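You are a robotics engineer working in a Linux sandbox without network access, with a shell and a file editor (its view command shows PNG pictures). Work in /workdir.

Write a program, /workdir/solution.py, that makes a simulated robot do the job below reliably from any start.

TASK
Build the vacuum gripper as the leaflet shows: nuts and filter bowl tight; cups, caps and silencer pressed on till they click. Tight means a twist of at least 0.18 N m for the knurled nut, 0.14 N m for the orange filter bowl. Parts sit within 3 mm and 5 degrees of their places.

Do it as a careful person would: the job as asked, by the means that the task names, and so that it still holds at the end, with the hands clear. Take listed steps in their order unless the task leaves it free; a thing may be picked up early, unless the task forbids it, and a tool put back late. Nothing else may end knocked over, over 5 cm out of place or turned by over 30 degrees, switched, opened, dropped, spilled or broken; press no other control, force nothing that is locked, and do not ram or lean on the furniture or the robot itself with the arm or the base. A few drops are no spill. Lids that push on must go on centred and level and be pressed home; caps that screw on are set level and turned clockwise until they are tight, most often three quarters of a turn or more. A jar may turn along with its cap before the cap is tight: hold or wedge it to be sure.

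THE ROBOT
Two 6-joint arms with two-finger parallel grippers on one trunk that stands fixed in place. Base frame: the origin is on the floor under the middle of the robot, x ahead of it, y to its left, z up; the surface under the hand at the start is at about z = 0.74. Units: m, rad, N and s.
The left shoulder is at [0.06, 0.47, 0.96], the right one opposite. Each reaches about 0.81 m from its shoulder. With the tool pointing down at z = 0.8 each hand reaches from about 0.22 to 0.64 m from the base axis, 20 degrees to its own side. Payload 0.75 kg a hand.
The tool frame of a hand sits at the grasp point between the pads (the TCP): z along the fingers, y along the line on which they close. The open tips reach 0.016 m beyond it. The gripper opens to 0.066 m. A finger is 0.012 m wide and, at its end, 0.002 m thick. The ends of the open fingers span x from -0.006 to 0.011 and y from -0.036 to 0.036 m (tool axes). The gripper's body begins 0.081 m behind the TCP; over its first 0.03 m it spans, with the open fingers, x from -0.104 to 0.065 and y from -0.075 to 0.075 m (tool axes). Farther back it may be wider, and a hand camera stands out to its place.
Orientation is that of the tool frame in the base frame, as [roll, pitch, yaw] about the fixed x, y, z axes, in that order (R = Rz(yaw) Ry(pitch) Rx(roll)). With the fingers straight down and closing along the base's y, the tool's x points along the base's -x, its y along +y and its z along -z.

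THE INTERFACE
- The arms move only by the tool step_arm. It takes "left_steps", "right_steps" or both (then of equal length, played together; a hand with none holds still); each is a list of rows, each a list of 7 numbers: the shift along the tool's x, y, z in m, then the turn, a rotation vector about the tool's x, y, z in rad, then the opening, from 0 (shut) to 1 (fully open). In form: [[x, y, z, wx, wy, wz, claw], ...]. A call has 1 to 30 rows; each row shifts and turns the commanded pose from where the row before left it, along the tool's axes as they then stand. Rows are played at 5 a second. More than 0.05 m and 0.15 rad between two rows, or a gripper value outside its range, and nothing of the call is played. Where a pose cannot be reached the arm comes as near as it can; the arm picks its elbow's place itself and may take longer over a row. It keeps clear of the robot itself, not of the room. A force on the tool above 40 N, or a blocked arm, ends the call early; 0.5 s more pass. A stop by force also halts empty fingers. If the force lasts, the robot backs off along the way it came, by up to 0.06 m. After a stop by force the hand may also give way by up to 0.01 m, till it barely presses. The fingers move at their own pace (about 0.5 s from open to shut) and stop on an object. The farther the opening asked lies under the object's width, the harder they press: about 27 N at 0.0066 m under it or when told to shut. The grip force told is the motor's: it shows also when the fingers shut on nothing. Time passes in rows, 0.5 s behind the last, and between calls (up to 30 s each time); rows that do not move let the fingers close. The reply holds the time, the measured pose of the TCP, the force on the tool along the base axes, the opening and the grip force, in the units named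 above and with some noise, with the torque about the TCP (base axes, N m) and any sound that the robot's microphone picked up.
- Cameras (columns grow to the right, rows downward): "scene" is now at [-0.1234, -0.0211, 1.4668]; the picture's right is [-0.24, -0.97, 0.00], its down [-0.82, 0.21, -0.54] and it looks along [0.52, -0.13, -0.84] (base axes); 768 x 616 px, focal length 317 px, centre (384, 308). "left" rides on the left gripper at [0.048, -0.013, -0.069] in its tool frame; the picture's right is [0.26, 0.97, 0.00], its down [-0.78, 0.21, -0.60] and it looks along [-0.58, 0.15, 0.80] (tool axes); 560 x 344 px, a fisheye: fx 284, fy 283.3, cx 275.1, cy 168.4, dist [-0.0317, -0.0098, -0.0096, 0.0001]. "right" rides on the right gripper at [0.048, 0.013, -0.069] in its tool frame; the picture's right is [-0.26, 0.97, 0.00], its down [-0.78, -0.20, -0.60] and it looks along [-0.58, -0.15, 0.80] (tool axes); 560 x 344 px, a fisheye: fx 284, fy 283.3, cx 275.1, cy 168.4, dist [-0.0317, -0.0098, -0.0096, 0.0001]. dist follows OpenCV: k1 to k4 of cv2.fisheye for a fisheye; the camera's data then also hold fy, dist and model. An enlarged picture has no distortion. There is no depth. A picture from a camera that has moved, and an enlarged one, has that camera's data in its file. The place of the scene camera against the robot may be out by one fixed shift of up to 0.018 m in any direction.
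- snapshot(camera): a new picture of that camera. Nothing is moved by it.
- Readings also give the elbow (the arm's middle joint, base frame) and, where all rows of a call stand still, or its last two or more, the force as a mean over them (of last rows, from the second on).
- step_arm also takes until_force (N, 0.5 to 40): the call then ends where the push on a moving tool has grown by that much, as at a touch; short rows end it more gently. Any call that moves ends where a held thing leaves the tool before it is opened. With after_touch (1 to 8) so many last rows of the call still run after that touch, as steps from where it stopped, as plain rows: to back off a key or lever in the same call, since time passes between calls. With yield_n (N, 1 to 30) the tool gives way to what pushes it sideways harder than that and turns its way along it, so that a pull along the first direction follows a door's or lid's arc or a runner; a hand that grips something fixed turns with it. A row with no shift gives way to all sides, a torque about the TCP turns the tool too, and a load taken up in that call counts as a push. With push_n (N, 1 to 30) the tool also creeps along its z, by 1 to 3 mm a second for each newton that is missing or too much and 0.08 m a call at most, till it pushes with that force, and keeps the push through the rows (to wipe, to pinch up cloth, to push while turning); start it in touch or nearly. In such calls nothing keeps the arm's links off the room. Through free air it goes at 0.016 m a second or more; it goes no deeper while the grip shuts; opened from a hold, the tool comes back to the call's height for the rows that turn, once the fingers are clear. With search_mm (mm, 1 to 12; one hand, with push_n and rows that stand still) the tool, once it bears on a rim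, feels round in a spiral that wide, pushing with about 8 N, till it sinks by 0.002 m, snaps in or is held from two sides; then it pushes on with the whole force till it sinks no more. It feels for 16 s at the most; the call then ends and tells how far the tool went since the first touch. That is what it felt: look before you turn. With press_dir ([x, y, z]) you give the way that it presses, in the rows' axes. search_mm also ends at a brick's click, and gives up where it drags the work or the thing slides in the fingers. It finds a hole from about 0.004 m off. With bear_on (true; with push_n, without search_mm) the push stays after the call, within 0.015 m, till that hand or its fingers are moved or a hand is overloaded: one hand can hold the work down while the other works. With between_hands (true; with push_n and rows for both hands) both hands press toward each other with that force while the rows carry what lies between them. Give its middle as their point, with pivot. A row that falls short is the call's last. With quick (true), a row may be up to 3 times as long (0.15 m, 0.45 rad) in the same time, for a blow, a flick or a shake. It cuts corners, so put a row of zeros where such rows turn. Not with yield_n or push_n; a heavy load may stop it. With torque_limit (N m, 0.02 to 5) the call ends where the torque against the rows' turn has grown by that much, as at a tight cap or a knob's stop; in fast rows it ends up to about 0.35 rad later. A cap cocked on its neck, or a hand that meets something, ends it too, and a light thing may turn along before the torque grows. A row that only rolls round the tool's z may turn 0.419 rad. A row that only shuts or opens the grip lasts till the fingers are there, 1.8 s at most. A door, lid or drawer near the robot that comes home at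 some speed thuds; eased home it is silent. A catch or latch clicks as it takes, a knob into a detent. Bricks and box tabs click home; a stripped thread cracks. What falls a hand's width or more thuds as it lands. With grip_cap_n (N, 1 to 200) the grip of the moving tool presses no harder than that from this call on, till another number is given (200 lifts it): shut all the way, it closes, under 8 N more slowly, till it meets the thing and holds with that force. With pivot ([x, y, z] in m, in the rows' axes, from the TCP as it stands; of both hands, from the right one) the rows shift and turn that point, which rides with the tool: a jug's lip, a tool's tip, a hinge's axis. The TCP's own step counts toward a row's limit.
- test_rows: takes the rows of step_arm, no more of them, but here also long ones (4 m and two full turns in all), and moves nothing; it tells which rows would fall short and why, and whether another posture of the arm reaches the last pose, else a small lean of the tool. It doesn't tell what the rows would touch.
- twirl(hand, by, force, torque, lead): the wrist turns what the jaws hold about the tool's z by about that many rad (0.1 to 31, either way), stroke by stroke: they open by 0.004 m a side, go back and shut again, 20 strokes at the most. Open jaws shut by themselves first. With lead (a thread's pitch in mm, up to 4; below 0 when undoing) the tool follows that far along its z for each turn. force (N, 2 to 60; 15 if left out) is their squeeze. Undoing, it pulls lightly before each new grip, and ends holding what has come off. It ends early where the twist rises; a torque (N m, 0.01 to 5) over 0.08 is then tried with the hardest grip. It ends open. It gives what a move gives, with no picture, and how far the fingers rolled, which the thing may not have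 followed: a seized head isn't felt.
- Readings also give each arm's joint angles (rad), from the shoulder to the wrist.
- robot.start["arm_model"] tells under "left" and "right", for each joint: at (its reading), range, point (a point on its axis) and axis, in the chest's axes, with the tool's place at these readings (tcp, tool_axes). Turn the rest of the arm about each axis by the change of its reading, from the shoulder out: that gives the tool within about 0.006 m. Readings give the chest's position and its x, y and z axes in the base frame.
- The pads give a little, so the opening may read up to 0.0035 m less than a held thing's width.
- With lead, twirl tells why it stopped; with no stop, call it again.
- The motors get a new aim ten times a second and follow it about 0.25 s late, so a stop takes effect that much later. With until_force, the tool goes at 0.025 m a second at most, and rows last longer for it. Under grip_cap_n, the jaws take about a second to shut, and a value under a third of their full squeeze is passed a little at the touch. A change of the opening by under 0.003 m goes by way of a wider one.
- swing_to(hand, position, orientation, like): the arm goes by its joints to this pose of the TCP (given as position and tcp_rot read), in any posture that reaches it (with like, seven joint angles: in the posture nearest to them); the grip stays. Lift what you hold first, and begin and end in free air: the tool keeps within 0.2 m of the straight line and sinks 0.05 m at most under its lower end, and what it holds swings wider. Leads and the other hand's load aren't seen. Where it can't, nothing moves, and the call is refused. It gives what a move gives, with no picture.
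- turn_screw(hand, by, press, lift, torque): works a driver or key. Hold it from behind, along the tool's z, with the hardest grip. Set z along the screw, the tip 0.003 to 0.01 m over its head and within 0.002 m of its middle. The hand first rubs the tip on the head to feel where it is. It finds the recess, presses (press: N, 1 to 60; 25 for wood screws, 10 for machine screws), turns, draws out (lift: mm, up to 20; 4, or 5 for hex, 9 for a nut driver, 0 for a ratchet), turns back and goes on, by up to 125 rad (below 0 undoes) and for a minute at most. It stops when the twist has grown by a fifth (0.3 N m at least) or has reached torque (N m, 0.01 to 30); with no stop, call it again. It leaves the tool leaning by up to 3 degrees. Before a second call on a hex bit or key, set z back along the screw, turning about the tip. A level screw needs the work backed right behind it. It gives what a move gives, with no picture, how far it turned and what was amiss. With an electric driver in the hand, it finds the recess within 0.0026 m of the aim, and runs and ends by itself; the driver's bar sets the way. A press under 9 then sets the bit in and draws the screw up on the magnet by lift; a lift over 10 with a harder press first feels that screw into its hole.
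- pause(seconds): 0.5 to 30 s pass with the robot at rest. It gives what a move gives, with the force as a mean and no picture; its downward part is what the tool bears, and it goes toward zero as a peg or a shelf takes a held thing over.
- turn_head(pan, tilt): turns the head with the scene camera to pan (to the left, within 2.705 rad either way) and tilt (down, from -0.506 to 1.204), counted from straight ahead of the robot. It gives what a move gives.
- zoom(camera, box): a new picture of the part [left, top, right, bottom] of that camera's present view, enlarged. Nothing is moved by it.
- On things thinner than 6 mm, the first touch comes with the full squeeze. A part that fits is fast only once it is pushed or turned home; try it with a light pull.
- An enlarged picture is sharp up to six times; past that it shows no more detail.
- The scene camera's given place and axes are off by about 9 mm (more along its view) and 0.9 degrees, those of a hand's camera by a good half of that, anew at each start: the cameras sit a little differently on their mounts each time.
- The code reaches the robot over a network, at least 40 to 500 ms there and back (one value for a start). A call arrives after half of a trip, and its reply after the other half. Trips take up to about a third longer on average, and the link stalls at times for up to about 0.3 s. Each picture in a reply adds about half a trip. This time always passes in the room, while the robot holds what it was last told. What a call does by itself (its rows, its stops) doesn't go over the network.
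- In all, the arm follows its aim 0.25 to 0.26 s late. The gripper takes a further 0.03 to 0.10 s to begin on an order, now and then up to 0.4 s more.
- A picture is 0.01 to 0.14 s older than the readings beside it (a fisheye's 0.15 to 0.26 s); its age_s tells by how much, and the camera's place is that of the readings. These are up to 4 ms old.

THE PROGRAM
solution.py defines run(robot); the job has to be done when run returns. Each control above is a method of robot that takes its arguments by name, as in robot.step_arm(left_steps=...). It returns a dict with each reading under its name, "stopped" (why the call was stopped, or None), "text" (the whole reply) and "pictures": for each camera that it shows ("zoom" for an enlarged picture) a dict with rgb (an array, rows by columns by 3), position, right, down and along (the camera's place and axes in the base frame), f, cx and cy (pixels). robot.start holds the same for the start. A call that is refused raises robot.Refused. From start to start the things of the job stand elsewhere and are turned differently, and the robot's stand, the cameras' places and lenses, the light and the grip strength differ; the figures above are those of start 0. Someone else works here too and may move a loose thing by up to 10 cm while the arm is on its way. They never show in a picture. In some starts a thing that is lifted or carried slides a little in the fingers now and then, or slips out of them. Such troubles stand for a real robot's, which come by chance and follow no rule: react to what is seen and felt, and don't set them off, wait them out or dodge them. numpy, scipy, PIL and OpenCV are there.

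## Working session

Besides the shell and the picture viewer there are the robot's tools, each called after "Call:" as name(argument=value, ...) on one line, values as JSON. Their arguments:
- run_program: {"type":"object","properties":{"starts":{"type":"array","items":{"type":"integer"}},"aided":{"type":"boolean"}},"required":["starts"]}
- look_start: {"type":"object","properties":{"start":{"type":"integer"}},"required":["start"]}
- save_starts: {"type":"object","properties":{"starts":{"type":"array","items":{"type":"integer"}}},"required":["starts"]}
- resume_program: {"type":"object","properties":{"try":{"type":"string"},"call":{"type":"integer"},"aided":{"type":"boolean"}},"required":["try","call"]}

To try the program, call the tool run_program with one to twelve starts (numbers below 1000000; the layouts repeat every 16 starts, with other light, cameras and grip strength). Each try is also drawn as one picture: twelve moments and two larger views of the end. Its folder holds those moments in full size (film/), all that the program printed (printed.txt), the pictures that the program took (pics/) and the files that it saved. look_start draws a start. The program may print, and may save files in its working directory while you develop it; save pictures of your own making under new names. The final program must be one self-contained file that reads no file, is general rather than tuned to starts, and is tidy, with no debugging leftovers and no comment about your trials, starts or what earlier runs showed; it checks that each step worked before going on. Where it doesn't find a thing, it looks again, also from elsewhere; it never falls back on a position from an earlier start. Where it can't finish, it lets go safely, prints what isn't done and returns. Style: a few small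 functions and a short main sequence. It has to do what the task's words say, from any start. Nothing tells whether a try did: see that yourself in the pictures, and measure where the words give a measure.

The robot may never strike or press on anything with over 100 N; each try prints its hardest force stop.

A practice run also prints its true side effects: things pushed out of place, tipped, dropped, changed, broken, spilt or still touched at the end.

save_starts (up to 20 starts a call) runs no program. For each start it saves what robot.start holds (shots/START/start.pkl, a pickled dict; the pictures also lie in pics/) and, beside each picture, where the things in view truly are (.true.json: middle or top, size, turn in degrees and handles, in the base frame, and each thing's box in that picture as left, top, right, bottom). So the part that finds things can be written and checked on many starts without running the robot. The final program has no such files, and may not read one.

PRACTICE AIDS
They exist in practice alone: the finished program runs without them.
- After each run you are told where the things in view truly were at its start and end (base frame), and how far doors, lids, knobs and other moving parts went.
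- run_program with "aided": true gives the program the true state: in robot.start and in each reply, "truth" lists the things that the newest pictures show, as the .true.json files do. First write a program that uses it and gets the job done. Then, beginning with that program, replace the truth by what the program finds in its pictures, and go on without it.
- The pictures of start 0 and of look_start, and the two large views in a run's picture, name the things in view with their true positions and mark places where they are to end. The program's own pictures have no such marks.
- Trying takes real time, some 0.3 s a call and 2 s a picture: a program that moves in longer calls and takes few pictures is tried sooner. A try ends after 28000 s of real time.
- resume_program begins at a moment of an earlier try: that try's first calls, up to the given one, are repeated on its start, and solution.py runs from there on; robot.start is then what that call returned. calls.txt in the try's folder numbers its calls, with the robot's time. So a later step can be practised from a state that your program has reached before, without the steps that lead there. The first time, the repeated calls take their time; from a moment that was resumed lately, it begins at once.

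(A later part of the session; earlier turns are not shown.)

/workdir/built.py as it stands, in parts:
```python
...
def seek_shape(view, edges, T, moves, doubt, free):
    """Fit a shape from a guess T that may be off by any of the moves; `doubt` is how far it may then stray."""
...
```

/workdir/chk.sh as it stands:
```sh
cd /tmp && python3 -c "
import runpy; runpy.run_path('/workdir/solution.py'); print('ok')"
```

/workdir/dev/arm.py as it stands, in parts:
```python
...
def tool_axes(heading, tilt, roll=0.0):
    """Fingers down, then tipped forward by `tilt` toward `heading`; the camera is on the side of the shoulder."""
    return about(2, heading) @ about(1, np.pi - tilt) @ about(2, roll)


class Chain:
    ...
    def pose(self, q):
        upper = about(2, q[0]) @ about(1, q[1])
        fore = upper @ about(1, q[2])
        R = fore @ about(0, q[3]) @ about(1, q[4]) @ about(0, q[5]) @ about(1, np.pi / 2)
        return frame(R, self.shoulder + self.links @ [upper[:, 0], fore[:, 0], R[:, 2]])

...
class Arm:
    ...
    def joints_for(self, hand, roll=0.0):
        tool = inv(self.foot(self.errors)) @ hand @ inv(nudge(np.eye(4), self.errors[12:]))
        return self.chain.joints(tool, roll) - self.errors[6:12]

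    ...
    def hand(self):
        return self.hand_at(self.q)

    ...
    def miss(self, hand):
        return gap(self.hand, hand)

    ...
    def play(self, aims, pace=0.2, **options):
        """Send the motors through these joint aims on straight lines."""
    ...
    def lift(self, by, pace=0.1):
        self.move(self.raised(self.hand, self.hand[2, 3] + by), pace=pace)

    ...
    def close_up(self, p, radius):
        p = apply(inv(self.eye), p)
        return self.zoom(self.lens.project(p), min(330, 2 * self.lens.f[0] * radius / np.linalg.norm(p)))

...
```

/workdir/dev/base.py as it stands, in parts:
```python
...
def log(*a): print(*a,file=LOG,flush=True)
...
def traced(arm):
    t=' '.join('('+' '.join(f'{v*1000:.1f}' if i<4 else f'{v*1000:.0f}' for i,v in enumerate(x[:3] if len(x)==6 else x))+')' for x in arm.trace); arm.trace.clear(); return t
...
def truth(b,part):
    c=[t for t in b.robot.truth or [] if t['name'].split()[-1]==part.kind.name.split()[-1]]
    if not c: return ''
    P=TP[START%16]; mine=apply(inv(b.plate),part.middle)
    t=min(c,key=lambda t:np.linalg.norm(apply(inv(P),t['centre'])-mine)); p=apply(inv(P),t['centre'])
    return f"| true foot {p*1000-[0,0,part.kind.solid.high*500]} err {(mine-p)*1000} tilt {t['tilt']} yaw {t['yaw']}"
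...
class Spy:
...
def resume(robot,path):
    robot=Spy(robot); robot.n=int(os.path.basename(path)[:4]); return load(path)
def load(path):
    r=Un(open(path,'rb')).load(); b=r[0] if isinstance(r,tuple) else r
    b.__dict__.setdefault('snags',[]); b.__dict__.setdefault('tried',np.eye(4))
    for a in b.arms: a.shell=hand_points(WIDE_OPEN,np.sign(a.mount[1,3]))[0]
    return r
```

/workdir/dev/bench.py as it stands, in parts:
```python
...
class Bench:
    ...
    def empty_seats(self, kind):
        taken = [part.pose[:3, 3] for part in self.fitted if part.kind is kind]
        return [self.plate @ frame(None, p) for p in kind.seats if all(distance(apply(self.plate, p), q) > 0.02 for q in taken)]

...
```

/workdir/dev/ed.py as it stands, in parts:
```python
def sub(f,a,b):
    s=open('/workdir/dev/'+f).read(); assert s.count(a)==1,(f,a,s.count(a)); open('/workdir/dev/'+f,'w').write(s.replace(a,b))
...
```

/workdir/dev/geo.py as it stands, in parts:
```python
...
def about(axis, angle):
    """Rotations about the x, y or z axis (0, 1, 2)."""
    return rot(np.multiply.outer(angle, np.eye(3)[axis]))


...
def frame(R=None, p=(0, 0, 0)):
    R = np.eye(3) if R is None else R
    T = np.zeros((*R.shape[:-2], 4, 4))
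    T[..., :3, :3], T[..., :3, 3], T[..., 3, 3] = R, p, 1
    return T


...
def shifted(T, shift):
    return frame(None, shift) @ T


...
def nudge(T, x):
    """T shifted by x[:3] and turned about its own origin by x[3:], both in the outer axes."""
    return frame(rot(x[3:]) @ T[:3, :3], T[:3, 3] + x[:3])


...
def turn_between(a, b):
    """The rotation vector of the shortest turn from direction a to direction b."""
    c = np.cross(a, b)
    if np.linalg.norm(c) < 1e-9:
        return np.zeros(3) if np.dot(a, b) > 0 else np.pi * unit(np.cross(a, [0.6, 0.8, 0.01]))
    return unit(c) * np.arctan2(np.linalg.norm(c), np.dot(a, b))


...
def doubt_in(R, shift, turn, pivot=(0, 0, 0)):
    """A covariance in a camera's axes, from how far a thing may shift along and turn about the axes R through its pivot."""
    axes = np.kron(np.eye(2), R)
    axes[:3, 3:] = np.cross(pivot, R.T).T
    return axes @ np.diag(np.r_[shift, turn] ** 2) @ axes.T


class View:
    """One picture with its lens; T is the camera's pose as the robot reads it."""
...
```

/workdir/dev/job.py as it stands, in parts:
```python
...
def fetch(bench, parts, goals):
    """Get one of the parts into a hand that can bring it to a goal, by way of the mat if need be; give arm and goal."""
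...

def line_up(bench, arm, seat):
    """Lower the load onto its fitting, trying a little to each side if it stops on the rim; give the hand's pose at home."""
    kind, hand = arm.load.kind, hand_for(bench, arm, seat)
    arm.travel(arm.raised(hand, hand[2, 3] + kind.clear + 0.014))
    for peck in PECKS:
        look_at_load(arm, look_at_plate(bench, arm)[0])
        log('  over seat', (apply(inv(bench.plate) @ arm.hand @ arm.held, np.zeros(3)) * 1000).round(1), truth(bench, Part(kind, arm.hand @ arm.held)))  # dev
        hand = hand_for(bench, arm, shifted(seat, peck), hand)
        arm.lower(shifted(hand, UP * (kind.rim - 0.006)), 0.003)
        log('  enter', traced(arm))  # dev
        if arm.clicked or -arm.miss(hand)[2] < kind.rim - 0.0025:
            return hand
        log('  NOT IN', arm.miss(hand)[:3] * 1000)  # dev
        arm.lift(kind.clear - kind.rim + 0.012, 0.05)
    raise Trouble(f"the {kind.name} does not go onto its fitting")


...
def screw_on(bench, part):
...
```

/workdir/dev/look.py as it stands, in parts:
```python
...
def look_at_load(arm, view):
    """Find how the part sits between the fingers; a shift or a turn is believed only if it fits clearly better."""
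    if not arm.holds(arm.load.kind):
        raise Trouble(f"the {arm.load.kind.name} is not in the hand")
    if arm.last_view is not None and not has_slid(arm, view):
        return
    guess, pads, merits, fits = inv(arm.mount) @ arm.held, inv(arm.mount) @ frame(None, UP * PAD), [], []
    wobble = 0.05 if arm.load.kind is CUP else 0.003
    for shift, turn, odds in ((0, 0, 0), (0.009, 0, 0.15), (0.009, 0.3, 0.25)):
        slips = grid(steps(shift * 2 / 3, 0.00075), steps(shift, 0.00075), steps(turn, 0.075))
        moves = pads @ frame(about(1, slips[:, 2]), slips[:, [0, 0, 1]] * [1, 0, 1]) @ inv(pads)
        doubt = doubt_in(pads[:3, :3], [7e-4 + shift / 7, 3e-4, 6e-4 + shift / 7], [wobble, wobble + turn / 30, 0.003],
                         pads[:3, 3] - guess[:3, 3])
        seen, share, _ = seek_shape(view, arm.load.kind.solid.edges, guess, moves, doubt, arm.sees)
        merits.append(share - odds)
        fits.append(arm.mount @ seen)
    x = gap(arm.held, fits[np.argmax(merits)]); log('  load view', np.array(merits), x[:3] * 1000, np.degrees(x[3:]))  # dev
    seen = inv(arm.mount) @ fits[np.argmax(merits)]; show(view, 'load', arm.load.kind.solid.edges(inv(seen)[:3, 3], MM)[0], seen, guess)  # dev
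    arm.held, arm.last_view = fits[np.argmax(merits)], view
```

```bash
cd /workdir; ls -d runs/02[5-9]*; cat runs/027*/log.txt | grep -v "plate view\|moved" | cut -c1-420
```

```text
runs/025_start7
runs/026_start7
runs/027_start7
143 0 filter bowl left -0.2 final [-310.12   93.15] [-28.   0.] 0.2
  part view 0.83 [-0.63  0.83  0.29] [-0. -0.  1.] [-0. -0.  1.] | true foot [-310.03   93.06  -18.5 ] err [-0.92 -0.54  0.39] tilt 0 yaw -101.0
  straddle (-0.1 0.5 2.7) (-0.2 0.4 -9.0 9.3 4) (0.3 0.1 -1.3 2.0 4) (0.7 -0.6 0.3 0.0 -3)
  width 0.0322 held [-0.59 -0.44 10.89]
  load view [0.73 0.57 0.46] [0.27 0.05 0.09] [-0.    0.01 -0.  ]
over 0 | true foot [-28.01  -1.86  40.5 ] err [-0.36 -0.28 -0.08] tilt 1 yaw -12.0
  contact [-1.41 -0.08 -7.51] [-6.4, 7.8, 9.7]
  rub 0 11  (-1.6 0.0 -7.5 10) (-1.5 0.7 -7.5 11) (-1.5 0.7 -7.6 10) (-1.4 0.6 -7.6 8) (-1.6 1.0 -7.5 9) (-2.0 1.1 -7.4 12) (-1.8 1.1 -7.5 9) (-1.8 1.1 -7.5 9) (-2.6 2.2 -7.6 10) (-2.5 2.1 -7.6 10) (-1.5 1.3 -7.8 8) (-1.3 0.8 -7.5 7)
over 1 | true foot [-29.01   0.14  35.5 ] err [-0.44  0.21 -0.53] tilt 0 yaw -12.0
  contact [ 0.09  2.61 -6.76] [3.0, -2.9, 10.1]
  rub 1 4  (0.1 2.8 -6.6 9) (-0.1 2.5 -6.8 5) (0.2 2.4 -6.6 5) (0.3 2.3 -6.5 7) (-0.4 1.9 -4.8 12)
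  load view [0.54 0.46 0.52] [ 0.49 -0.05 -0.24] [-0.01 -0.02 -0.  ]
over 2 | true foot [-26.01   1.14  32.5 ] err [ 0.28 -0.43 -0.06] tilt 4 yaw -12.0
  contact [-0.55 -0.35 -8.69] [-5.1, 5.5, 7.2]
   # 213 step_arm {'push_n': 8, 'search_mm': 2}  | the left tool went since the first touch: [0.0004, -0.0002, -0.0009]
  searched [-1.49  0.51 -7.62] [0.1, -0.6, 11.2]
over 3 | true foot [-28.01   2.14  45.5 ] err [0.52 0.09 0.51] tilt 2 yaw -13.0
  contact [ 0.15  0.78 -4.45] [4.2, -3.9, 9.1]
  load view [0.84 0.68 0.57] [-0.61  0.03 -0.08] [ 0.02 -0.    0.  ]
over 4 | true foot [-30.01  -1.86  32.5 ] err [-0.04  0.17  0.28] tilt 0 yaw -13.0
  contact [ 0.07  0.22 -4.4 ] [7.2, -5.2, 10.2]
over 5 | true foot [-28.01   0.14  32.5 ] err [0.38 0.41 0.03] tilt 0 yaw -13.0
  contact [-2.3   0.36 -7.76] [6.8, -6.6, 10.0]
   # 261 step_arm {'push_n': 8, 'search_mm': 2}  | the left tool went since the first touch: [0.0004, 0.0, -0.0002]
  searched [-2.63  0.31 -7.69] [-1.7, 1.9, 11.7]
over 6 | true foot [-27.01  -0.86  48.5 ] err [ 0.71  0.49 -0.24] tilt 1 yaw -13.0
  contact [-0.72  2.33 -7.55] [-1.9, 2.9, 7.7]
  rub 0 9  (-1.0 2.5 -7.3 7) (-1.1 2.5 -7.3 10) (-0.7 2.1 -7.5 8) (-0.3 1.5 -7.2 7) (-0.8 2.0 -7.2 8) (-0.8 2.3 -7.4 10) (-0.2 1.6 -7.4 6) (-0.1 1.4 -7.2 8) (-0.6 2.5 -6.6 10) (0.0 2.7 -6.3 6)
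  load view [0.47 0.38 0.5 ] [-1.72 -0.03 -0.8 ] [ 0.   -4.66 -0.  ]
over 7 | true foot [-26.01   1.14  36.5 ] err [ 0.12 -0.06  0.15] tilt 5 yaw -14.0
  contact [-0.06 -0.14 -8.03] [-4.7, 5.2, 7.2]
  rub 1 11  (-1.5 1.7 -7.6 6) (-1.7 1.6 -7.6 5) (-1.2 1.1 -7.7 5) (-1.0 1.0 -7.6 9) (-2.1 3.3 -7.9 6) (-2.0 2.9 -7.9 5) (-0.9 1.9 -7.6 6) (-0.7 2.1 -7.6 10) (-1.7 3.0 -8.0 7) (-1.8 3.0 -7.9 4) (0.3 0.0 -6.3 2) (0.4 0.4 -4.6 7)
over 8 | true foot [-28.01   0.14  35.5 ] err [0.23 0.45 0.44] tilt 0 yaw -14.0
  contact [-1.74  1.2  -7.8 ] [-5.3, 6.2, 8.1]
   # 333 step_arm {'push_n': 8, 'search_mm': 2}  | the left tool went since the first touch: [0.0004, 0.0001, -0.0005]
  searched [-2.51  1.17 -7.45] [0.0, 0.6, 10.8]
over 9 | true foot [-31.01  -0.86  40.5 ] err [ 0.72  0.76 -0.66] tilt 2 yaw -14.0
  contact [ 0.48  1.52 -7.56] [-10.6, 11.2, 10.5]
  rub 0 11  (0.1 1.9 -7.4 9) (-0.3 2.6 -7.3 10) (-0.2 2.7 -7.3 9) (-0.1 2.6 -7.4 6) (-0.6 2.9 -7.4 8) (-0.6 3.4 -6.8 11) (-0.1 3.1 -6.9 7) (0.3 2.4 -7.1 7) (-0.7 3.5 -7.0 8) (-0.6 3.9 -6.9 9) (0.7 2.4 -6.8 7) (0.5 2.3 -6.9 8)
  load view [0.62 0.47 0.57] [ 0.27  0.01 -0.33] [-0.01 -0.04 -0.  ]
over 10 | true foot [-27.01   0.14  38.5 ] err [ 1.31 -0.16 -0.19] tilt 3 yaw -15.0
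  contact [-1.33  0.68 -8.14] [0.9, -0.9, 7.6]
  rub 1 6  (-1.5 1.0 -7.9 9) (-1.5 1.0 -7.9 6) (-0.9 0.6 -8.1 7) (-0.8 0.8 -8.1 8) (-0.9 1.9 -7.7 9) (-1.2 1.9 -7.6 5) (0.4 0.8 -5.8 2)
over 11 | true foot [-30.01  -1.86  35.5 ] err [ 1.14  0.74 -0.05] tilt 3 yaw -14.0
  contact [-1.8   2.82 -7.99] [5.2, -4.7, 8.1]
   # 401 step_arm {'push_n': 8, 'search_mm': 2}  | the left tool went since the first touch: [0.0002, -0.0005, -0.0003]
  searched [-1.91  3.52 -7.56] [-1.9, -0.2, 10.2]
over 12 | true foot [-32.01  -0.86  36.5 ] err [ 0.98  0.72 -0.46] tilt 4 yaw -14.0
  contact [ 0.1   0.64 -4.41] [-5.3, 6.4, 7.0]
  load view [0.79 0.65 0.53] [-0.4   0.01 -0.05] [-0.01 -0.01 -0.  ]
over 13 | true foot [-29.01  -0.86  34.5 ] err [0.47 0.65 0.09] tilt 0 yaw -14.0
  contact [-2.93  0.81 -7.61] [4.5, -3.4, 7.2]
  rub 1 3  (-3.0 0.7 -7.6 4) (-1.6 0.9 -7.7 3) (-0.8 -0.2 -7.4 5) (0.1 -0.2 -5.6 3)
over 14 | true foot [-28.01   2.14  36.5 ] err [ 0.2  -0.04 -0.33] tilt 0 yaw -15.0
  contact [-0.78  3.33 -7.5 ] [6.9, -5.2, 11.6]
   # 453 step_arm {'push_n': 8, 'search_mm': 2}  | the left tool went since the first touch: [-0.0002, -0.0007, -0.0012]
  searched [-0.98  3.94 -6.11] [-1.7, 2.1, 11.9]
```

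```bash
cd /workdir; for r in runs/023_* runs/024_*; do echo == $r; awk '/ (final|relay) /{k=$3" "$4} /NOT IN/{print k}' $r/log.txt | sort | uniq -c; grep TROUBLE $r/log.txt | cut -c1-100| head -12; done; ls runs/024_start8/cp
```

```text
== runs/023_start0
TROUBLE 433 the spacer is not down on its seat 
TROUBLE 447 the spacer is not where it was 
TROUBLE 528 the spacer is not down on its seat 
== runs/023_start1
      8 cup right
      1 filter bowl
      1 silencer right
TROUBLE 126 the filter cartridge is not down on its seat 
TROUBLE 144 the filter cartridge is not where it was 
TROUBLE 166 the filter cartridge is not where it was 
TROUBLE 180 there is no hold on the filter cartridge 
TROUBLE 195 there is no hold on the filter cartridge 
TROUBLE 446 the spacer is not down on its seat 
TROUBLE 1606 the cup is not down on its seat 
== runs/023_start10
      1 cup right
      2 filter cartridge
== runs/023_start3
      1 cap right
      1 filter bowl
      1 filter cartridge
      1 silencer right
TROUBLE 617 the fingers met something on their way down 
TROUBLE 722 stopped in row 4 (right hand): the held thing left the tool; the commanded pose is now t
== runs/024_start2
      1 cup right
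      1 filter bowl
      1 nut left
== runs/024_start6
      1 cup right
== runs/024_start7
      8 filter bowl
TROUBLE 262 the filter bowl does not go onto its fitting 
TROUBLE 286 a pose was out of reach 
TROUBLE 299 a pose was out of reach 
TROUBLE 312 a pose was out of reach 
TROUBLE 325 a pose was out of reach 
TROUBLE 338 a pose was out of reach 
TROUBLE 351 a pose was out of reach 
TROUBLE 364 a pose was out of reach 
== runs/024_start8
      1 filter cartridge
TROUBLE 1170 the fingers met something on their way down 
TROUBLE 1191 a pose was out of reach 
TROUBLE 1209 a pose was out of reach 
TROUBLE 1227 the fingers met something on their way down 
TROUBLE 1245 the fingers met something on their way down 
TROUBLE 1263 the fingers met something on their way down 
TROUBLE 1285 a pose was out of reach 
TROUBLE 1306 a pose was out of reach 
0061_cartridge.pkl
0061_stock.pkl
0105_bowl.pkl
0146_screw.pkl
0223_spacer.pkl
0262_spacer.pkl
0305_spacer.pkl
0344_spacer.pkl
0386_nut.pkl
0417_screw.pkl
0521_nut.pkl
0556_screw.pkl
0743_nut.pkl
0779_screw.pkl
0897_nut.pkl
0931_screw.pkl
1039_cap.pkl
1069_cap.pkl
1102_silencer.pkl
1131_cup.pkl
1161_cup.pkl
1181_cup.pkl
1181_stock.pkl
1202_cup.pkl
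1202_stock.pkl
1220_cup.pkl
1220_stock.pkl
1238_cup.pkl
1238_stock.pkl
1256_cup.pkl
1256_stock.pkl
1274_cup.pkl
1274_stock.pkl
1296_cup.pkl
1296_stock.pkl
```

```bash
cd /workdir; cat dev/tload.py; ls runs/027_start7 runs/027_start7/pics | head -40; ls runs/027_start7/ov
```

```text
"""Offline: refit the first load picture of each pick."""
import sys,os,re,glob,json,pickle
sys.path.insert(0,'/workdir/dev'); os.makedirs('/tmp/t_start0',exist_ok=True); os.chdir('/tmp/t_start0')
import base,du,look
from job import *
class R: start=None; Refused=Exception
base.SPY.append(base.Spy(R))
out=[]
look.log=lambda *a: out.append(a); look.show=lambda *a: None
def cases(kinds):
    for run in sorted(glob.glob('/workdir/runs/'+sys.argv[1]+'*')):
        L=open(run+'/log.txt').read().split('\n'); loads=sorted(int(os.path.basename(f)[:4]) for f in glob.glob(run+'/ov/*_load.jpg'))
        b=base.Un(open(sorted(glob.glob(run+'/cp/*_cup.pkl')+glob.glob(run+'/cp/*_cartridge.pkl'))[0],'rb')).load()
        for i,l in enumerate(L):
            m=re.match(r'(\d+) \d+ (.*) (left|right) (\S+) final',l)
            if m and m[2].split()[-1] in kinds:
                nxt=L[i+1:i+9]; w=[x for x in nxt if x.startswith('  width')]; t=[x for x in nxt if 'over seat' in x]
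                if not w or not t: continue
                n=min(k for k in loads if k>int(m[1])); kind=[k for k in KINDS if k.name==m[2]][0]
                arm=copy.copy(b.arms[m[3]=='right']); arm.width=float(w[0].split()[1]); h=np.array(w[0].split('[')[1][:-1].split(),float)*MM
                Rr=tool_axes(0,float(m[4])); arm.held=frame(Rr.T,h*[1,0,1])@frame(None,-UP*kind.hold); arm.load=Part(kind,None); arm.last_view=None
                ref=cv2.resize(cv2.imread(f'{run}/ov/{n:04d}_load.jpg'),(140,86),interpolation=cv2.INTER_AREA)*1.0
                f=min((x for x in glob.glob(f'{run}/pics/*_{m[3]}.png') if n-5<int(os.path.basename(x).split('_')[0])<n*1.1+30),key=lambda x:abs(cv2.resize(cv2.imread(x),(140,86),interpolation=cv2.INTER_AREA)-ref).mean())
                pic=json.load(open(f[:-4]+'.json')); pic['rgb']=cv2.imread(f)[...,::-1]
                yield os.path.basename(run),n,arm,View(pic),h,t[0].split('err')[-1],m[4]
ims=[]
for run,n,arm,view,h,t,lean in cases(sys.argv[2].split(',')):
    out.clear(); look.look_at_load(arm,view); print(run,n,lean,(h*1000).round(1),*out[-1][1:],'|',t)
    T=inv(arm.mount)@arm.held; P=apply(T,arm.load.kind.solid.edges(inv(T)[:3,3],MM)[0]); P=P[arm.sees(P)]
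    ims.append(du.dots(view.rgb,view.project(P),(255,0,255),2)[20:420,380:780])
du.save('/tmp/a.png',du.montage([cv2.resize(i,(300,300),interpolation=cv2.INTER_AREA) for i in ims[:20]],5))
runs/027_start7:
calls.txt
cp
film
film.png
log.txt
ov
pics
printed.txt
solution.py

runs/027_start7/pics:
172_zoom.json
172_zoom.png
175_zoom.json
175_zoom.png
185_left.json
185_left.png
188_left.json
188_left.png
216_left.json
216_left.png
236_left.json
236_left.png
252_left.json
252_left.png
271_left.json
271_left.png
287_left.json
287_left.png
303_left.json
303_left.png
333_left.json
333_left.png
360_left.json
360_left.png
379_left.json
379_left.png
409_left.json
409_left.png
0146_part.jpg
0155_load.jpg
0158_plate.jpg
0184_plate.jpg
0203_load.jpg
0203_plate.jpg
0217_plate.jpg
0235_load.jpg
0235_plate.jpg
0250_plate.jpg
0265_plate.jpg
0294_load.jpg
0294_plate.jpg
0320_plate.jpg
0337_plate.jpg
0366_load.jpg
0366_plate.jpg
0389_plate.jpg
0405_plate.jpg
0421_load.jpg
0421_plate.jpg
0439_plate.jpg
```

```bash
cd /workdir; cat > /tmp/tb.py <<'E'
import sys,os,json,glob
sys.path.insert(0,'/workdir/dev'); os.makedirs('/tmp/t_start0',exist_ok=True); os.chdir('/tmp/t_start0')
import base,du,look
from job import *
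class R: start=None; Refused=Exception
base.SPY.append(base.Spy(R))
b=base.load('/workdir/runs/024_start7/cp/0143_bowl.pkl'); arm=b.arms[0]; arm.width=0.0322
held0=frame(tool_axes(0,-0.2).T,np.array([-0.59,0,10.89])*MM)@frame(None,-UP*BOWL.hold)
true=dict(zip([185,188,216,236,252,271,287,303,333,360,379,409],[0,1,0,4,2,0,0,1,5,0,2,3]))
for n,t in true.items():
    f=f'/workdir/runs/027_start7/pics/{n}_left.png'; pic=json.load(open(f[:-4]+'.json')); pic['rgb']=cv2.imread(f)[...,::-1]; view=View(pic)
    guess,pads=inv(arm.mount)@held0, inv(arm.mount)@frame(None,UP*PAD); s=f'{n} true tilt {t}:'
    for wx,wy in ((.003,.003),(.003,.05),(.05,.05)):
        doubt=doubt_in(pads[:3,:3],[7e-4,3e-4,6e-4],[wx,wy,.003],pads[:3,3]-guess[:3,3])
        seen,share,_=seek_shape(view,BOWL.solid.edges,guess,np.eye(4)[None],doubt,arm.sees)
        x=gap(held0,arm.mount@seen); s+=f' | {share:.2f} {(x[:3]*1000).round(1)} {np.degrees(x[3:5]).round(1)}'
    print(s)
E
python3 /tmp/tb.py
```

```text
185 true tilt 0: | 0.72 [0.3 0.  0.1] [0. 0.] | 0.73 [0.3 0.  0.1] [0.  0.2] | 0.73 [0.4 0.  0.1] [-0.   0.2]
188 true tilt 1: | 0.83 [0.1 0.  0.1] [0. 0.] | 0.83 [0.1 0.  0.1] [0. 0.] | 0.83 [ 0.1 -0.1  0.1] [ 0.2 -0. ]
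216 true tilt 0: | 0.78 [0.2 0.  0. ] [ 0. -0.] | 0.80 [-0.1  0.1  0. ] [-0.  -0.6] | 0.80 [-0.2  0.1  0. ] [-0.2 -0.6]
236 true tilt 4: | 0.50 [ 0.6  0.  -0.2] [-0. -0.] | 0.76 [-1.2  0.  -0.4] [-0.  -3.7] | 0.76 [-1.2  0.  -0.4] [ 0.  -3.6]
252 true tilt 2: | 0.68 [ 0.5 -0.1 -0.4] [-0. -0.] | 0.79 [-0.7  0.  -0.3] [-0.  -2.1] | 0.79 [-0.8  0.2 -0.3] [-0.4 -2.2]
271 true tilt 0: | 0.83 [ 0.1  0.  -0.1] [ 0. -0.] | 0.83 [ 0.   0.  -0.1] [ 0.  -0.1] | 0.83 [ 0.1 -0.  -0.1] [ 0.2 -0. ]
287 true tilt 0: | 0.78 [ 0.1  0.  -0.1] [0. 0.] | 0.78 [ 0.1  0.  -0.1] [0. 0.] | 0.79 [ 0.1  0.  -0.1] [ 0. -0.]
303 true tilt 1: | 0.70 [ 0.3 -0.  -0.4] [-0. -0.] | 0.78 [-0.5  0.  -0.3] [-0.  -1.4] | 0.79 [-0.6  0.2 -0.3] [-0.4 -1.5]
333 true tilt 5: | 0.46 [ 0.5  0.1 -0.4] [-0. -0.] | 0.77 [-1.7  0.  -0.8] [-0.  -4.7] | 0.77 [-1.7  0.1 -0.8] [-0.2 -4.7]
360 true tilt 0: | 0.51 [ 0.6 -0.1 -0.2] [-0. -0.] | 0.75 [-1.3  0.  -0.7] [-0.  -3.7] | 0.76 [-1.5  0.4 -0.7] [-0.7 -3.8]
379 true tilt 2: | 0.49 [ 0.   0.2 -0.5] [ 0. -0.] | 0.76 [-2.4  0.  -1. ] [-0. -6.] | 0.79 [-2.3  0.3 -1.1] [-0.7 -6. ]
409 true tilt 3: | 0.34 [-0.1  0.3 -0.3] [-0. -0.] | 0.82 [-2.7  0.  -1.3] [-0.  -7.4] | 0.83 [-2.9  0.5 -1.3] [-0.9 -7.6]
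```

```bash
cd /workdir; cat dev/ed.py; cat > /tmp/e.py <<'E'
import sys; sys.path.insert(0,'/workdir/dev')
from ed import *
J='/workdir/dev/job.py'
sub(J,'''def line_up(bench, arm, seat):''','''def rub(arm, hand, height):
    """Rock the wrist so that the load circles on the rim it has met; give whether it sinks to this height over the pose."""
    here, reach = shifted(hand, -arm.miss(hand)[2] * UP), hand[:3, 2] * arm.chain.links[2]
    lag = arm.aim - arm.q
    for angles in np.arange(45).reshape(-1, 3) * np.pi / 6:
        swings = [turn_between(reach, reach + (2.5 + 0.1 * angle) * MM * about(2, angle)[0]) for angle in angles]
        arm.play([arm.joints_for(nudge(here, np.r_[rot(swing) @ reach - reach, swing]), arm.q[3]) + lag for swing in swings])
        arm.trace.append(np.r_[arm.miss(hand)[:3], arm.force[2] / 1000])  # dev
        if -arm.miss(hand)[2] < height:
            return True
    return False


def line_up(bench, arm, seat):''')
sub(J,'''        if arm.clicked or -arm.miss(hand)[2] < kind.rim - 0.0025:
            return hand
        log('  NOT IN', arm.miss(hand)[:3] * 1000)  # dev
        arm.lift(kind.clear - kind.rim + 0.012, 0.05)
''','''        if arm.clicked or -arm.miss(hand)[2] < kind.rim - 0.0025 or kind is BOWL and rub(arm, hand, kind.rim - 0.0025):
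            log('  rubbed', traced(arm))  # dev
            return hand
        log('  NOT IN', arm.miss(hand)[:3] * 1000, traced(arm))  # dev
        arm.lift(kind.clear - kind.rim + 0.012, 0.05)
        arm.last_view = None
''')
sub('/workdir/dev/look.py',"wobble = 0.05 if arm.load.kind is CUP else 0.003","wobble = 0.05 if arm.load.kind in (BOWL, CUP) else 0.003")
E
python3 /tmp/e.py
cat > dev/exp_bowl.py <<'E'
from base import *
import base,job
def run(robot):
    b=resume(robot,'/workdir/runs/024_start7/cp/0143_bowl.pkl'); kind=BOWL
    arm,seat=fetch(b,[p for p in b.loose if p.kind is kind],b.empty_seats(kind))
    for k in range(10):
        job.PECKS=[1.3*MM*about(2,2.4*k)[0]]+[np.zeros(3)]*3
        log('== trial',k)
        try: line_up(b,arm,seat)
        except Trouble as e: log('TROUBLE',e)
        arm.lift(kind.clear - kind.rim + 0.012, 0.05); arm.last_view=None
E
cat solution.py; sh chk.sh
```

```text
def sub(f,a,b):
    s=open('/workdir/dev/'+f).read(); assert s.count(a)==1,(f,a,s.count(a)); open('/workdir/dev/'+f,'w').write(s.replace(a,b))
def between(f,a,b,new):
    s=open('/workdir/dev/'+f).read(); assert s.count(a)==1,(f,a); i=s.index(a); j=s.index(b,i); open('/workdir/dev/'+f,'w').write(s[:i]+new+s[j:])
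import sys
sys.path.insert(0,'/workdir/dev')
from exp_bowl import run
ok
Traceback (most recent call last):
  File "/tmp/e.py", line 4, in <module>
    sub(J,'''def line_up(bench, arm, seat):''','''def rub(arm, hand, height):
    ~~~^^^^^^^^^^^^^^^^^^^^^^^^^^^^^^^^^^^^^^^^^^^^^^^^^^^^^^^^^^^^^^^^^^^^^^
        """Rock the wrist so that the load circles on the rim it has met; give whether it sinks to this height over the pose."""
        ^^^^^^^^^^^^^^^^^^^^^^^^^^^^^^^^^^^^^^^^^^^^^^^^^^^^^^^^^^^^^^^^^^^^^^^^^^^^^^^^^^^^^^^^^^^^^^^^^^^^^^^^^^^^^^^^^^^^^^^^
    ...<10 lines>...
    
    
    def line_up(bench, arm, seat):''')
    ^^^^^^^^^^^^^^^^^^^^^^^^^^^^^^^^^^
  File "/workdir/dev/ed.py", line 2, in sub
    s=open('/workdir/dev/'+f).read(); assert s.count(a)==1,(f,a,s.count(a)); open('/workdir/dev/'+f,'w').write(s.replace(a,b))
      ~~~~^^^^^^^^^^^^^^^^^^^
FileNotFoundError: [Errno 2] No such file or directory: '/workdir/dev//workdir/dev/job.py'
```

Call:
resume_program(try="024_start7", call=143, aided=true)

```text
start 7: the program ran to its end; ended at 675 s after 333 calls; force stops 0; side effects: vg bowl is still touched; picture: runs/028_start7/film.png
truly, at the start (base frame, m): blue spacer middle [0.434, 0.114, 0.756], turned -177.0 degrees; blue spacer middle [0.543, -0.172, 0.756], turned -176.0 degrees; blue spacer middle [0.283, -0.089, 0.756], turned 176.0 degrees; blue spacer middle [0.418, 0.258, 0.756], turned -38.0 degrees; filter cartridge middle [0.277, 0.062, 0.761], turned -60.0 degrees; knurled nut middle [0.286, 0.3, 0.754], turned 154.0 degrees; suction cup middle [0.278, 0.013, 0.761], turned -154.0 degrees; knurled nut middle [0.557, 0.132, 0.75], turned -3.0 degrees; suction cup middle [0.429, -0.169, 0.761], turned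 38.0 degrees; knurled nut middle [0.344, 0.097, 0.754], turned -2.0 degrees; suction cup middle [0.338, -0.14, 0.761], turned 12.0 degrees; knurled nut middle [0.549, 0.022, 0.754], turned -114.0 degrees; suction cup middle [0.375, -0.325, 0.761], turned -118.0 degrees; red blanking cap middle [0.487, -0.316, 0.756], turned -3.0 degrees; red blanking cap middle [0.559, -0.029, 0.748], turned -158.0 degrees; orange filter bowl middle [0.528, 0.29, 0.764], turned -101.0 degrees
truly, at the end (base frame, m): blue spacer middle [0.434, 0.114, 0.756], turned -177.0 degrees; blue spacer middle [0.543, -0.172, 0.756], turned -176.0 degrees; blue spacer middle [0.283, -0.089, 0.756], turned 176.0 degrees; blue spacer middle [0.418, 0.258, 0.756], turned -38.0 degrees; knurled nut middle [0.286, 0.3, 0.754], turned 154.0 degrees; suction cup middle [0.278, 0.013, 0.761], turned -154.0 degrees; knurled nut middle [0.557, 0.132, 0.75], turned -3.0 degrees; suction cup middle [0.429, -0.169, 0.761], turned 38.0 degrees; knurled nut middle [0.344, 0.097, 0.754], turned -2.0 degrees; suction cup middle [0.338, -0.14, 0.761], turned 12.0 degrees; knurled nut middle [0.27, 0.142, 0.754], turned -9.0 degrees; suction cup middle [0.375, -0.325, 0.761], turned -118.0 degrees; red blanking cap middle [0.487, -0.316, 0.756], turned -3.0 degrees; red blanking cap middle [0.507, -0.381, 0.756], turned 55.0 degrees; orange filter bowl middle [0.433, 0.009, 0.816], turned -14.0 degrees; bronze silencer middle [0.302, -0.335, 0.766], turned 119.0 degrees
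```

```bash
cd /workdir; grep -E "==|NOT IN|TROUBLE" runs/028_start7/log.txt | cut -c1-80; sed -i "s#'/workdir/dev/job.py'#'job.py'#; s#'/workdir/dev/look.py'#'look.py'#" /tmp/e.py; python3 /tmp/e.py && sh chk.sh
```

```text
== trial 0
  NOT IN [-0.11  0.1  -7.52]
== trial 1
  NOT IN [-0.46  1.27 -7.54]
  NOT IN [-1.54  1.88 -7.85]
== trial 2
  NOT IN [-1.22  1.61 -7.89]
== trial 3
  NOT IN [-1.28  1.16 -7.79]
  NOT IN [-1.64  2.07 -7.79]
== trial 4
== trial 5
  NOT IN [-1.06 -0.34 -7.87]
== trial 6
  NOT IN [-1.35  1.31 -7.62]
  NOT IN [-1.3   0.96 -7.65]
  NOT IN [-1.55  1.18 -7.37]
== trial 7
== trial 8
== trial 9
ok
```

Call:
resume_program(try="024_start7", call=143, aided=true)

```text
start 7: the program ran to its end; ended at 612 s after 260 calls; force stops 0; side effects: vg bowl is still touched; picture: runs/029_start7/film.png
truly, at the start (base frame, m): blue spacer middle [0.434, 0.114, 0.756], turned -177.0 degrees; blue spacer middle [0.543, -0.172, 0.756], turned -176.0 degrees; blue spacer middle [0.283, -0.089, 0.756], turned 176.0 degrees; blue spacer middle [0.418, 0.258, 0.756], turned -38.0 degrees; filter cartridge middle [0.277, 0.062, 0.761], turned -60.0 degrees; knurled nut middle [0.286, 0.3, 0.754], turned 154.0 degrees; suction cup middle [0.278, 0.013, 0.761], turned -154.0 degrees; knurled nut middle [0.557, 0.132, 0.75], turned -3.0 degrees; suction cup middle [0.429, -0.169, 0.761], turned 38.0 degrees; knurled nut middle [0.344, 0.097, 0.754], turned -2.0 degrees; suction cup middle [0.338, -0.14, 0.761], turned 12.0 degrees; knurled nut middle [0.549, 0.022, 0.754], turned -114.0 degrees; suction cup middle [0.375, -0.325, 0.761], turned -118.0 degrees; red blanking cap middle [0.487, -0.316, 0.756], turned -3.0 degrees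; red blanking cap middle [0.559, -0.029, 0.748], turned -158.0 degrees; orange filter bowl middle [0.528, 0.29, 0.764], turned -101.0 degrees
truly, at the end (base frame, m): blue spacer middle [0.543, -0.172, 0.756], turned -176.0 degrees; blue spacer middle [0.283, -0.089, 0.756], turned 176.0 degrees; blue spacer middle [0.418, 0.258, 0.756], turned -38.0 degrees; knurled nut middle [0.286, 0.3, 0.754], turned 154.0 degrees; suction cup middle [0.278, 0.013, 0.761], turned -154.0 degrees; knurled nut middle [0.557, 0.132, 0.75], turned -3.0 degrees; suction cup middle [0.429, -0.169, 0.761], turned 38.0 degrees; knurled nut middle [0.344, 0.097, 0.754], turned -2.0 degrees; suction cup middle [0.338, -0.14, 0.761], turned 12.0 degrees; knurled nut middle [0.27, 0.142, 0.754], turned -9.0 degrees; suction cup middle [0.375, -0.325, 0.761], turned -118.0 degrees; red blanking cap middle [0.487, -0.316, 0.756], turned -3.0 degrees; red blanking cap middle [0.507, -0.381, 0.756], turned 55.0 degrees; orange filter bowl middle [0.433, 0.01, 0.817], turned 43.0 degrees; bronze silencer middle [0.302, -0.335, 0.766], turned 119.0 degrees; gripper plate middle [0.434, -0.019, 0.777], turned -90.0 degrees
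```

```bash
cd /workdir; grep -E "==|NOT IN|TROUBLE|rubbed|load view|over seat" runs/029_start7/log.txt | cut -c1-330
```

```text
  load view [0.72 0.56 0.47] [0.36 0.17 0.08] [-0.33  0.26 -0.  ]
== trial 0
  over seat [-28.1  -1.5  41. ] | true foot [-28.01  -0.86  40.5 ] err [-0.06 -0.64  0.5 ] tilt 0 yaw -6.0
  rubbed (-1.2 1.5 -7.8 8.0) (-1.6 1.7 -7.7 5.5) (-0.3 0.7 -7.6 5.6) (0.7 0.7 -7.7 9.3) (-0.4 1.9 -7.4 11.1) (-0.7 1.8 -7.5 6.9) (1.6 -0.1 -6.4 1.7) (1.6 0.0 -4.3 9.5)
== trial 1
  load view [0.8  0.65 0.55] [-0.07  0.07 -0.  ] [-0.2   0.46 -0.  ]
  over seat [-27.7  -0.8  42.6] | true foot [-28.01  -0.86  42.5 ] err [0.16 0.08 0.06] tilt 1 yaw -7.0
  rubbed (-0.5 1.3 -7.6 8.8) (-0.9 1.7 -7.5 6.5) (-0.3 0.4 -7.4 7.6) (-0.3 0.7 -7.2 7.6) (-0.8 2.8 -6.3 8.9)
== trial 2
  load view [0.76 0.61 0.51] [-0.92 -0.24  0.57] [ 0.47 -3.31  0.  ]
  over seat [-28.8  -1.3  40.4] | true foot [-28.01  -1.86  39.5 ] err [0.2  0.43 0.86] tilt 4 yaw -14.0
  rubbed (0.3 1.2 -4.8 7.2)
== trial 3
  load view [0.85 0.7  0.59] [0.62 0.07 0.74] [-0.09  3.22 -0.  ]
  over seat [-27.4   1.3  41.1] | true foot [-29.01   1.14  40.5 ] err [0.74 0.1  0.62] tilt 4 yaw -17.0
  rubbed (-0.4 0.8 -7.7 9.1) (-0.7 1.2 -8.1 6.9) (-0.0 0.8 -7.9 7.4) (0.3 0.8 -7.8 8.8) (0.3 2.2 -7.1 9.4) (0.1 1.7 -7.3 5.3) (0.6 1.2 -7.0 4.9) (1.4 2.0 -5.6 9.2)
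== trial 4
  load view [0.75 0.54 0.51] [-2.68  0.06 -0.79] [-0.13 -5.92  0.  ]
  over seat [-32.   -1.2  42.2] | true foot [-31.01  -1.86  42.5 ] err [ 0.69  0.68 -0.43] tilt 7 yaw -15.0
  rubbed (-0.3 1.8 -7.5 10.6) (-0.9 1.7 -7.7 7.8) (-0.2 1.1 -7.5 7.1) (-0.4 2.0 -7.1 12.4) (-1.0 2.8 -6.8 8.4) (-1.1 2.9 -6.8 5.6) (-0.7 1.8 -7.1 6.1) (-1.5 0.2 -4.1 11.2)
== trial 5
  load view [0.78 0.62 0.52] [ 0.28 -0.01  0.12] [ 0.12  1.07 -0.  ]
  over seat [-27.5  -1.7  41. ] | true foot [-28.01  -1.86  39.5 ] err [0.26 0.21 1.49] tilt 1 yaw -16.0
  rubbed (-1.7 1.4 -7.3 9.5) (-1.6 1.3 -7.4 7.6) (-0.2 0.1 -7.4 6.2) (-0.4 0.4 -7.5 12.6) (-1.1 1.5 -7.4 7.5) (0.4 -0.1 -7.1 5.4) (1.5 -0.3 -5.7 1.6)
== trial 6
  load view [0.79 0.64 0.55] [ 0.28  0.09 -0.04] [-0.23  0.7  -0.  ]
  over seat [-28.3   0.1  40.3] | true foot [-29.01   0.14  40.5 ] err [ 0.48  0.02 -0.21] tilt 1 yaw -16.0
  rubbed (-1.3 1.5 -7.5 10.7) (-1.3 1.4 -7.7 6.4) (-0.1 0.4 -7.3 9.9) (-0.1 1.5 -7.1 11.1) (-0.7 3.1 -6.6 8.0) (-0.3 2.6 -6.8 7.2) (0.2 0.8 -6.7 5.1) (-0.6 0.6 -4.9 11.0)
== trial 7
  load view [0.82 0.66 0.57] [-1.41  0.3  -0.75] [-0.66 -3.64 -0.  ]
  over seat [-32.7  -2.4  39. ] | true foot [-32.01  -2.86  39.5 ] err [ 0.37  0.68 -0.53] tilt 4 yaw -17.0
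  rubbed 
== trial 8
  load view [0.83 0.69 0.58] [-0.08  0.05 -0.1 ] [-0.14 -0.31  0.  ]
  over seat [-30.5  -0.6  41.9] | true foot [-31.01  -0.86  41.5 ] err [0.67 0.24 0.38] tilt 1 yaw -16.0
  NOT IN [ 2.32  1.33 -7.  ] (-1.9 1.6 -7.8 9.5) (-2.1 1.6 -7.7 7.5) (-0.9 0.6 -7.6 7.5) (-0.5 0.5 -7.6 10.7) (-1.1 2.0 -7.5 9.0) (-1.4 1.7 -7.6 7.1) (0.7 0.6 -7.4 8.1) (0.9 1.0 -7.4 11.6) (-1.0 3.1 -7.7 10.0) (-0.2 2.5 -7.8 7.0) (1.4 1.1 -7.4 8.2) (1.4 1.6 -7.3 11.4) (0.8 2.5 -7.1 10.0) (1.9 1.8 -7.3 5.9) (2.3 1.3 -7.0 7.5)
  load view [0.89 0.76 0.65] [-0.91  0.15 -0.58] [-0.39 -2.47 -0.  ]
  over seat [-27.6  -1.2  36.9] | true foot [-27.01  -1.86  37.5 ] err [ 0.02  0.67 -0.57] tilt 2 yaw -17.0
  rubbed 
== trial 9
  load view [0.89 0.73 0.63] [-0.21  0.07 -0.09] [-0.19 -0.33 -0.  ]
  over seat [-28.9  -0.3  41. ] | true foot [-30.01  -0.86  41.5 ] err [ 1.17  0.5  -0.5 ] tilt 1 yaw 42.0
  rubbed 
```

```bash
cd /workdir; cat > dev/exp_tight.py <<'E'
from base import *
import base,job
def run(robot):
    b=resume(robot,'/workdir/runs/024_start8/cp/0931_screw.pkl'); part=[p for p in b.fitted if not p.fast][0]
    s0=job.stroke; A={}
    def stroke(arm,kind,arc,limits,opening=0):
        t=s0(arm,kind,arc,limits,opening); A.update(arm=arm,arc=arc)
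        if part.slack<0.0006:
            arm.close_up(part.middle,0.03); log('     ',truth(b,part))
        return t
    job.stroke=stroke
    t0=job.tighten
    def tighten(arm,part,arc):
        t0(arm,part,arc); log('EXTRA')
        for _ in range(3): stroke(arm,part.kind,arc,np.full(len(arc)-1,0.45))
        log('EXTRA2')
        for _ in range(3): stroke(arm,part.kind,arc,np.full(len(arc)-1,0.7))
    job.tighten=tighten
    screw_on(b,part)
E
cat > solution.py <<'E'
import sys
sys.path.insert(0,'/workdir/dev')
from exp_tight import run
E
sh chk.sh; sed -n '415,419p;929,933p' runs/024_start8/calls.txt | cut -c1-150
```

```text
ok
415 741.6 s snapshot
416 743.1 s step_arm
417 743.5 s zoom
418 751.0 s step_arm
419 757.9 s step_arm
929 1684.7 s snapshot
930 1686.2 s step_arm
931 1686.5 s zoom
932 1693.3 s step_arm
933 1694.3 s step_arm
```

```bash
cd /workdir; sed -i 's/0931_screw/0417_screw/' dev/exp_tight.py; sh chk.sh
```

```text
ok
```

Call:
resume_program(try="024_start8", call=417, aided=true)

```text
start 8: the program ran to its end; ended at 1047 s after 173 calls; force stops 0; side effects: none; picture: runs/030_start8/film.png
truly, at the start (base frame, m): blue spacer middle [0.439, 0.327, 0.756], turned -26.0 degrees; blue spacer middle [0.518, 0.316, 0.756], turned 71.0 degrees; blue spacer middle [0.346, 0.126, 0.756], turned 132.0 degrees; blue spacer middle [0.414, 0.096, 0.756], turned 81.0 degrees; filter cartridge middle [0.302, 0.114, 0.761], turned 118.0 degrees; knurled nut middle [0.366, -0.126, 0.754], turned 35.0 degrees; suction cup middle [0.303, -0.118, 0.761], turned 55.0 degrees; knurled nut middle [0.413, 0.218, 0.754], turned 146.0 degrees; suction cup middle [0.412, -0.301, 0.761], turned 159.0 degrees; knurled nut middle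 [0.297, 0.015, 0.754], turned -39.0 degrees; suction cup middle [0.579, -0.121, 0.761], turned -88.0 degrees; knurled nut middle [0.459, 0.266, 0.754], turned 85.0 degrees; suction cup middle [0.582, -0.312, 0.761], turned -23.0 degrees; red blanking cap middle [0.436, 0.051, 0.756], turned -97.0 degrees; red blanking cap middle [0.331, -0.177, 0.756], turned -102.0 degrees; orange filter bowl middle [0.371, -0.065, 0.764], turned -26.0 degrees
truly, at the end (base frame, m): blue spacer middle [0.525, 0.006, 0.774], turned 165.0 degrees; blue spacer middle [0.449, 0.005, 0.774], turned 61.0 degrees; blue spacer middle [0.525, -0.144, 0.774], turned -159.0 degrees; blue spacer middle [0.449, -0.144, 0.774], turned 135.0 degrees; filter cartridge middle [0.486, -0.041, 0.779], turned 71.0 degrees; knurled nut middle [0.524, -0.144, 0.788], turned -73.0 degrees; suction cup middle [0.304, -0.118, 0.761], turned 55.0 degrees; knurled nut middle [0.414, 0.218, 0.754], turned 146.0 degrees; suction cup middle [0.413, -0.301, 0.761], turned 159.0 degrees; knurled nut middle [0.298, 0.015, 0.754], turned -39.0 degrees; suction cup middle [0.58, -0.121, 0.761], turned -88.0 degrees; knurled nut middle [0.46, 0.266, 0.754], turned 85.0 degrees; suction cup middle [0.583, -0.312, 0.761], turned -23.0 degrees; red blanking cap middle [0.437, 0.051, 0.756], turned -97.0 degrees; red blanking cap middle [0.332, -0.177, 0.756], turned -102.0 degrees; orange filter bowl middle [0.486, -0.041, 0.783], turned -124.0 degrees
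```

```bash
cd /workdir; tail -42 runs/030_start8/log.txt | cut -c1-200
```

```text
  stroke 23  25.5 (0.04 -0.1 xy0.7 z1 F16) back [ 1.  -0.1  1.8]
  stroke 23  25.9 (0.02 -0.3 xy0.6 z2 F15) back [1.3 0.6 0.4]
  stroke 23  25.9 (0.02 -0.1 xy0.8 z1 F5) back [ 1.1 -1.1  1.1]
  stroke 23  25.5 (0.07 -0.4 xy1.6 z1 F19) back [ 0.5 -0.5  0.3]
  stroke 23  25.5 (0.04 -0.0 xy1.3 z1 F15) back [0.8 0.1 0.4]
  stroke 23  25.9 (0.05 -0.2 xy0.3 z1 F16) back [1.2 0.4 0.8]
  stroke 23  25.9 (0.04 -0.3 xy0.9 z1 F16) back [ 0.4 -0.7 -0.2]
  stroke 23  25.5 (0.03 -0.2 xy1.1 z0 F10) back [ 0.7 -0.4 -0.1]
  stroke 23  25.9 (0.07 -0.3 xy1.5 z1 F12) back [-0.5 -0.5  0.1]
  stroke 23  25.9 (0.05 -0.2 xy0.9 z0 F19) back [-1.6 -1.3 -0.3]
  stroke 23  25.9 (0.02 -0.4 xy0.7 z1 F16) back [ 0.9 -0.   0.3]
  stroke 23  25.5 (-0.01 -0.1 xy0.5 z1 F14) back [ 1.3 -0.3  0.5]
      | true foot [75. 39. 16.] err [ 0. -1.  0.] tilt 0 yaw 25.0
  stroke 4  44.4 (0.06 -0.2 xy1.5 z4 F22) (0.06 0.0 xy1.8 z4 F21) (0.00 0.2 xy2.1 z3 F21) (-0.03 -0.0 xy1.4 z4 F20) back [0.3 0.3 0.7]
      | true foot [75. 39. 16.] err [ 0. -1.  0.] tilt 0 yaw 25.0
  stroke 4  25.9 (0.05 -0.1 xy0.5 z1 F20) (0.11 -0.5 xy0.4 z1 F20) (0.05 -0.3 xy0.3 z1 F21) (0.05 -0.5 xy0.3 z1 F21) back [-0.   0.8  0.7]
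      | true foot [74. 39. 16.] err [ 1. -1.  0.] tilt 0 yaw -6.0
  stroke 4  25.9 (0.07 -0.4 xy0.7 z0 F17) (0.08 -0.3 xy0.3 z1 F18) (0.10 -0.5 xy0.2 z1 F19) (0.03 -0.4 xy0.2 z1 F16) back [ 0.4 -0.2 -1.3]
      | true foot [74. 39. 16.] err [ 1. -1.  0.] tilt 0 yaw -36.0
  stroke 4 FIRM 25.9 (0.06 -0.7 xy0.7 z-1 F14) (0.05 -0.4 xy0.8 z-1 F17) (0.08 -0.8 xy0.6 z-1 F17) (0.21 -1.5 xy0.8 z-1 F15) back [-1.  -0.1  0.9]
      | true foot [74. 39. 16.] err [ 1. -1.  0.] tilt 0 yaw -65.0
  stroke 3 FIRM 25.9 (0.16 -1.1 xy0.4 z1 F19) (0.00 -0.6 xy0.3 z1 F4) (0.23 -1.7 xy0.2 z1 F16) back [-0.4  0.5 -0.6]
      | true foot [74. 39. 16.] err [ 1. -1.  0.] tilt 0 yaw -66.0
  stroke 3 FIRM 25.9 (0.18 -1.2 xy0.6 z0 F17) (0.09 -0.6 xy0.5 z1 F16) (0.21 -1.6 xy0.5 z1 F19) back [0.8 0.2 0.3]
      | true foot [74. 39. 16.] err [ 1. -1.  0.] tilt 0 yaw -66.0
EXTRA
  stroke 4  25.9 (0.22 -1.3 xy0.1 z0 F17) (0.19 -0.9 xy0.1 z1 F19) (0.20 -1.4 xy1.0 z1 F20) (0.32 -2.2 xy1.1 z1 F18) back [ 0.1 -1.2  0.7]
      | true foot [74. 39. 16.] err [ 1. -1.  0.] tilt 0 yaw -70.0
  stroke 4  25.5 (0.26 -1.4 xy0.1 z0 F19) (0.18 -0.8 xy0.1 z1 F20) (0.10 -0.9 xy0.1 z1 F18) (0.27 -2.2 xy0.8 z1 F3) back [-0.4  0.8  0.9]
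      | true foot [75. 38. 16.] err [0. 0. 0.] tilt 0 yaw -71.0
  stroke 4  25.5 (0.27 -1.5 xy0.9 z1 F12) (0.14 -0.7 xy0.1 z1 F18) (0.06 -0.4 xy0.5 z1 F18) (0.28 -1.8 xy1.2 z1 F20) back [-0.6  0.   0.7]
      | true foot [74. 39. 16.] err [ 1. -1.  0.] tilt 0 yaw -71.0
EXTRA2
  stroke 4  25.5 (0.21 -1.6 xy0.3 z1 F21) (0.20 -1.1 xy0.4 z1 F22) (0.04 -0.1 xy0.3 z1 F20) (0.26 -1.8 xy0.2 z1 F19) back [-0.2 -0.1 -0.9]
      | true foot [74. 39. 16.] err [ 1. -1.  0.] tilt 0 yaw -72.0
  stroke 4  25.5 (0.25 -1.7 xy0.5 z-0 F12) (0.07 -0.7 xy0.6 z-0 F5) (0.04 -0.5 xy0.9 z-0 F19) (0.28 -1.9 xy0.6 z0 F18) back [-0.2 -0.5 -0.8]
      | true foot [74. 39. 16.] err [ 1. -1.  0.] tilt 0 yaw -72.0
  stroke 4  25.5 (0.24 -1.6 xy0.2 z-1 F17) (0.19 -1.4 xy0.2 z-0 F17) (0.12 -0.6 xy0.2 z-0 F17) (0.26 -2.0 xy0.9 z-0 F18) back [ 0.8 -0.2  0.3]
      | true foot [74. 39. 16.] err [ 1. -1.  0.] tilt 0 yaw -73.0
  height by count -0.19
  plate view 0.76 [-0.35 -0.05  0.51] [-0.14 -0.27 -0.02]
  seat view 0.87 [ 0.19 -0.19  0.86] | true foot [74. 39. 16.] err [ 1.19 -0.81  0.86] tilt 0 yaw -73.0
```

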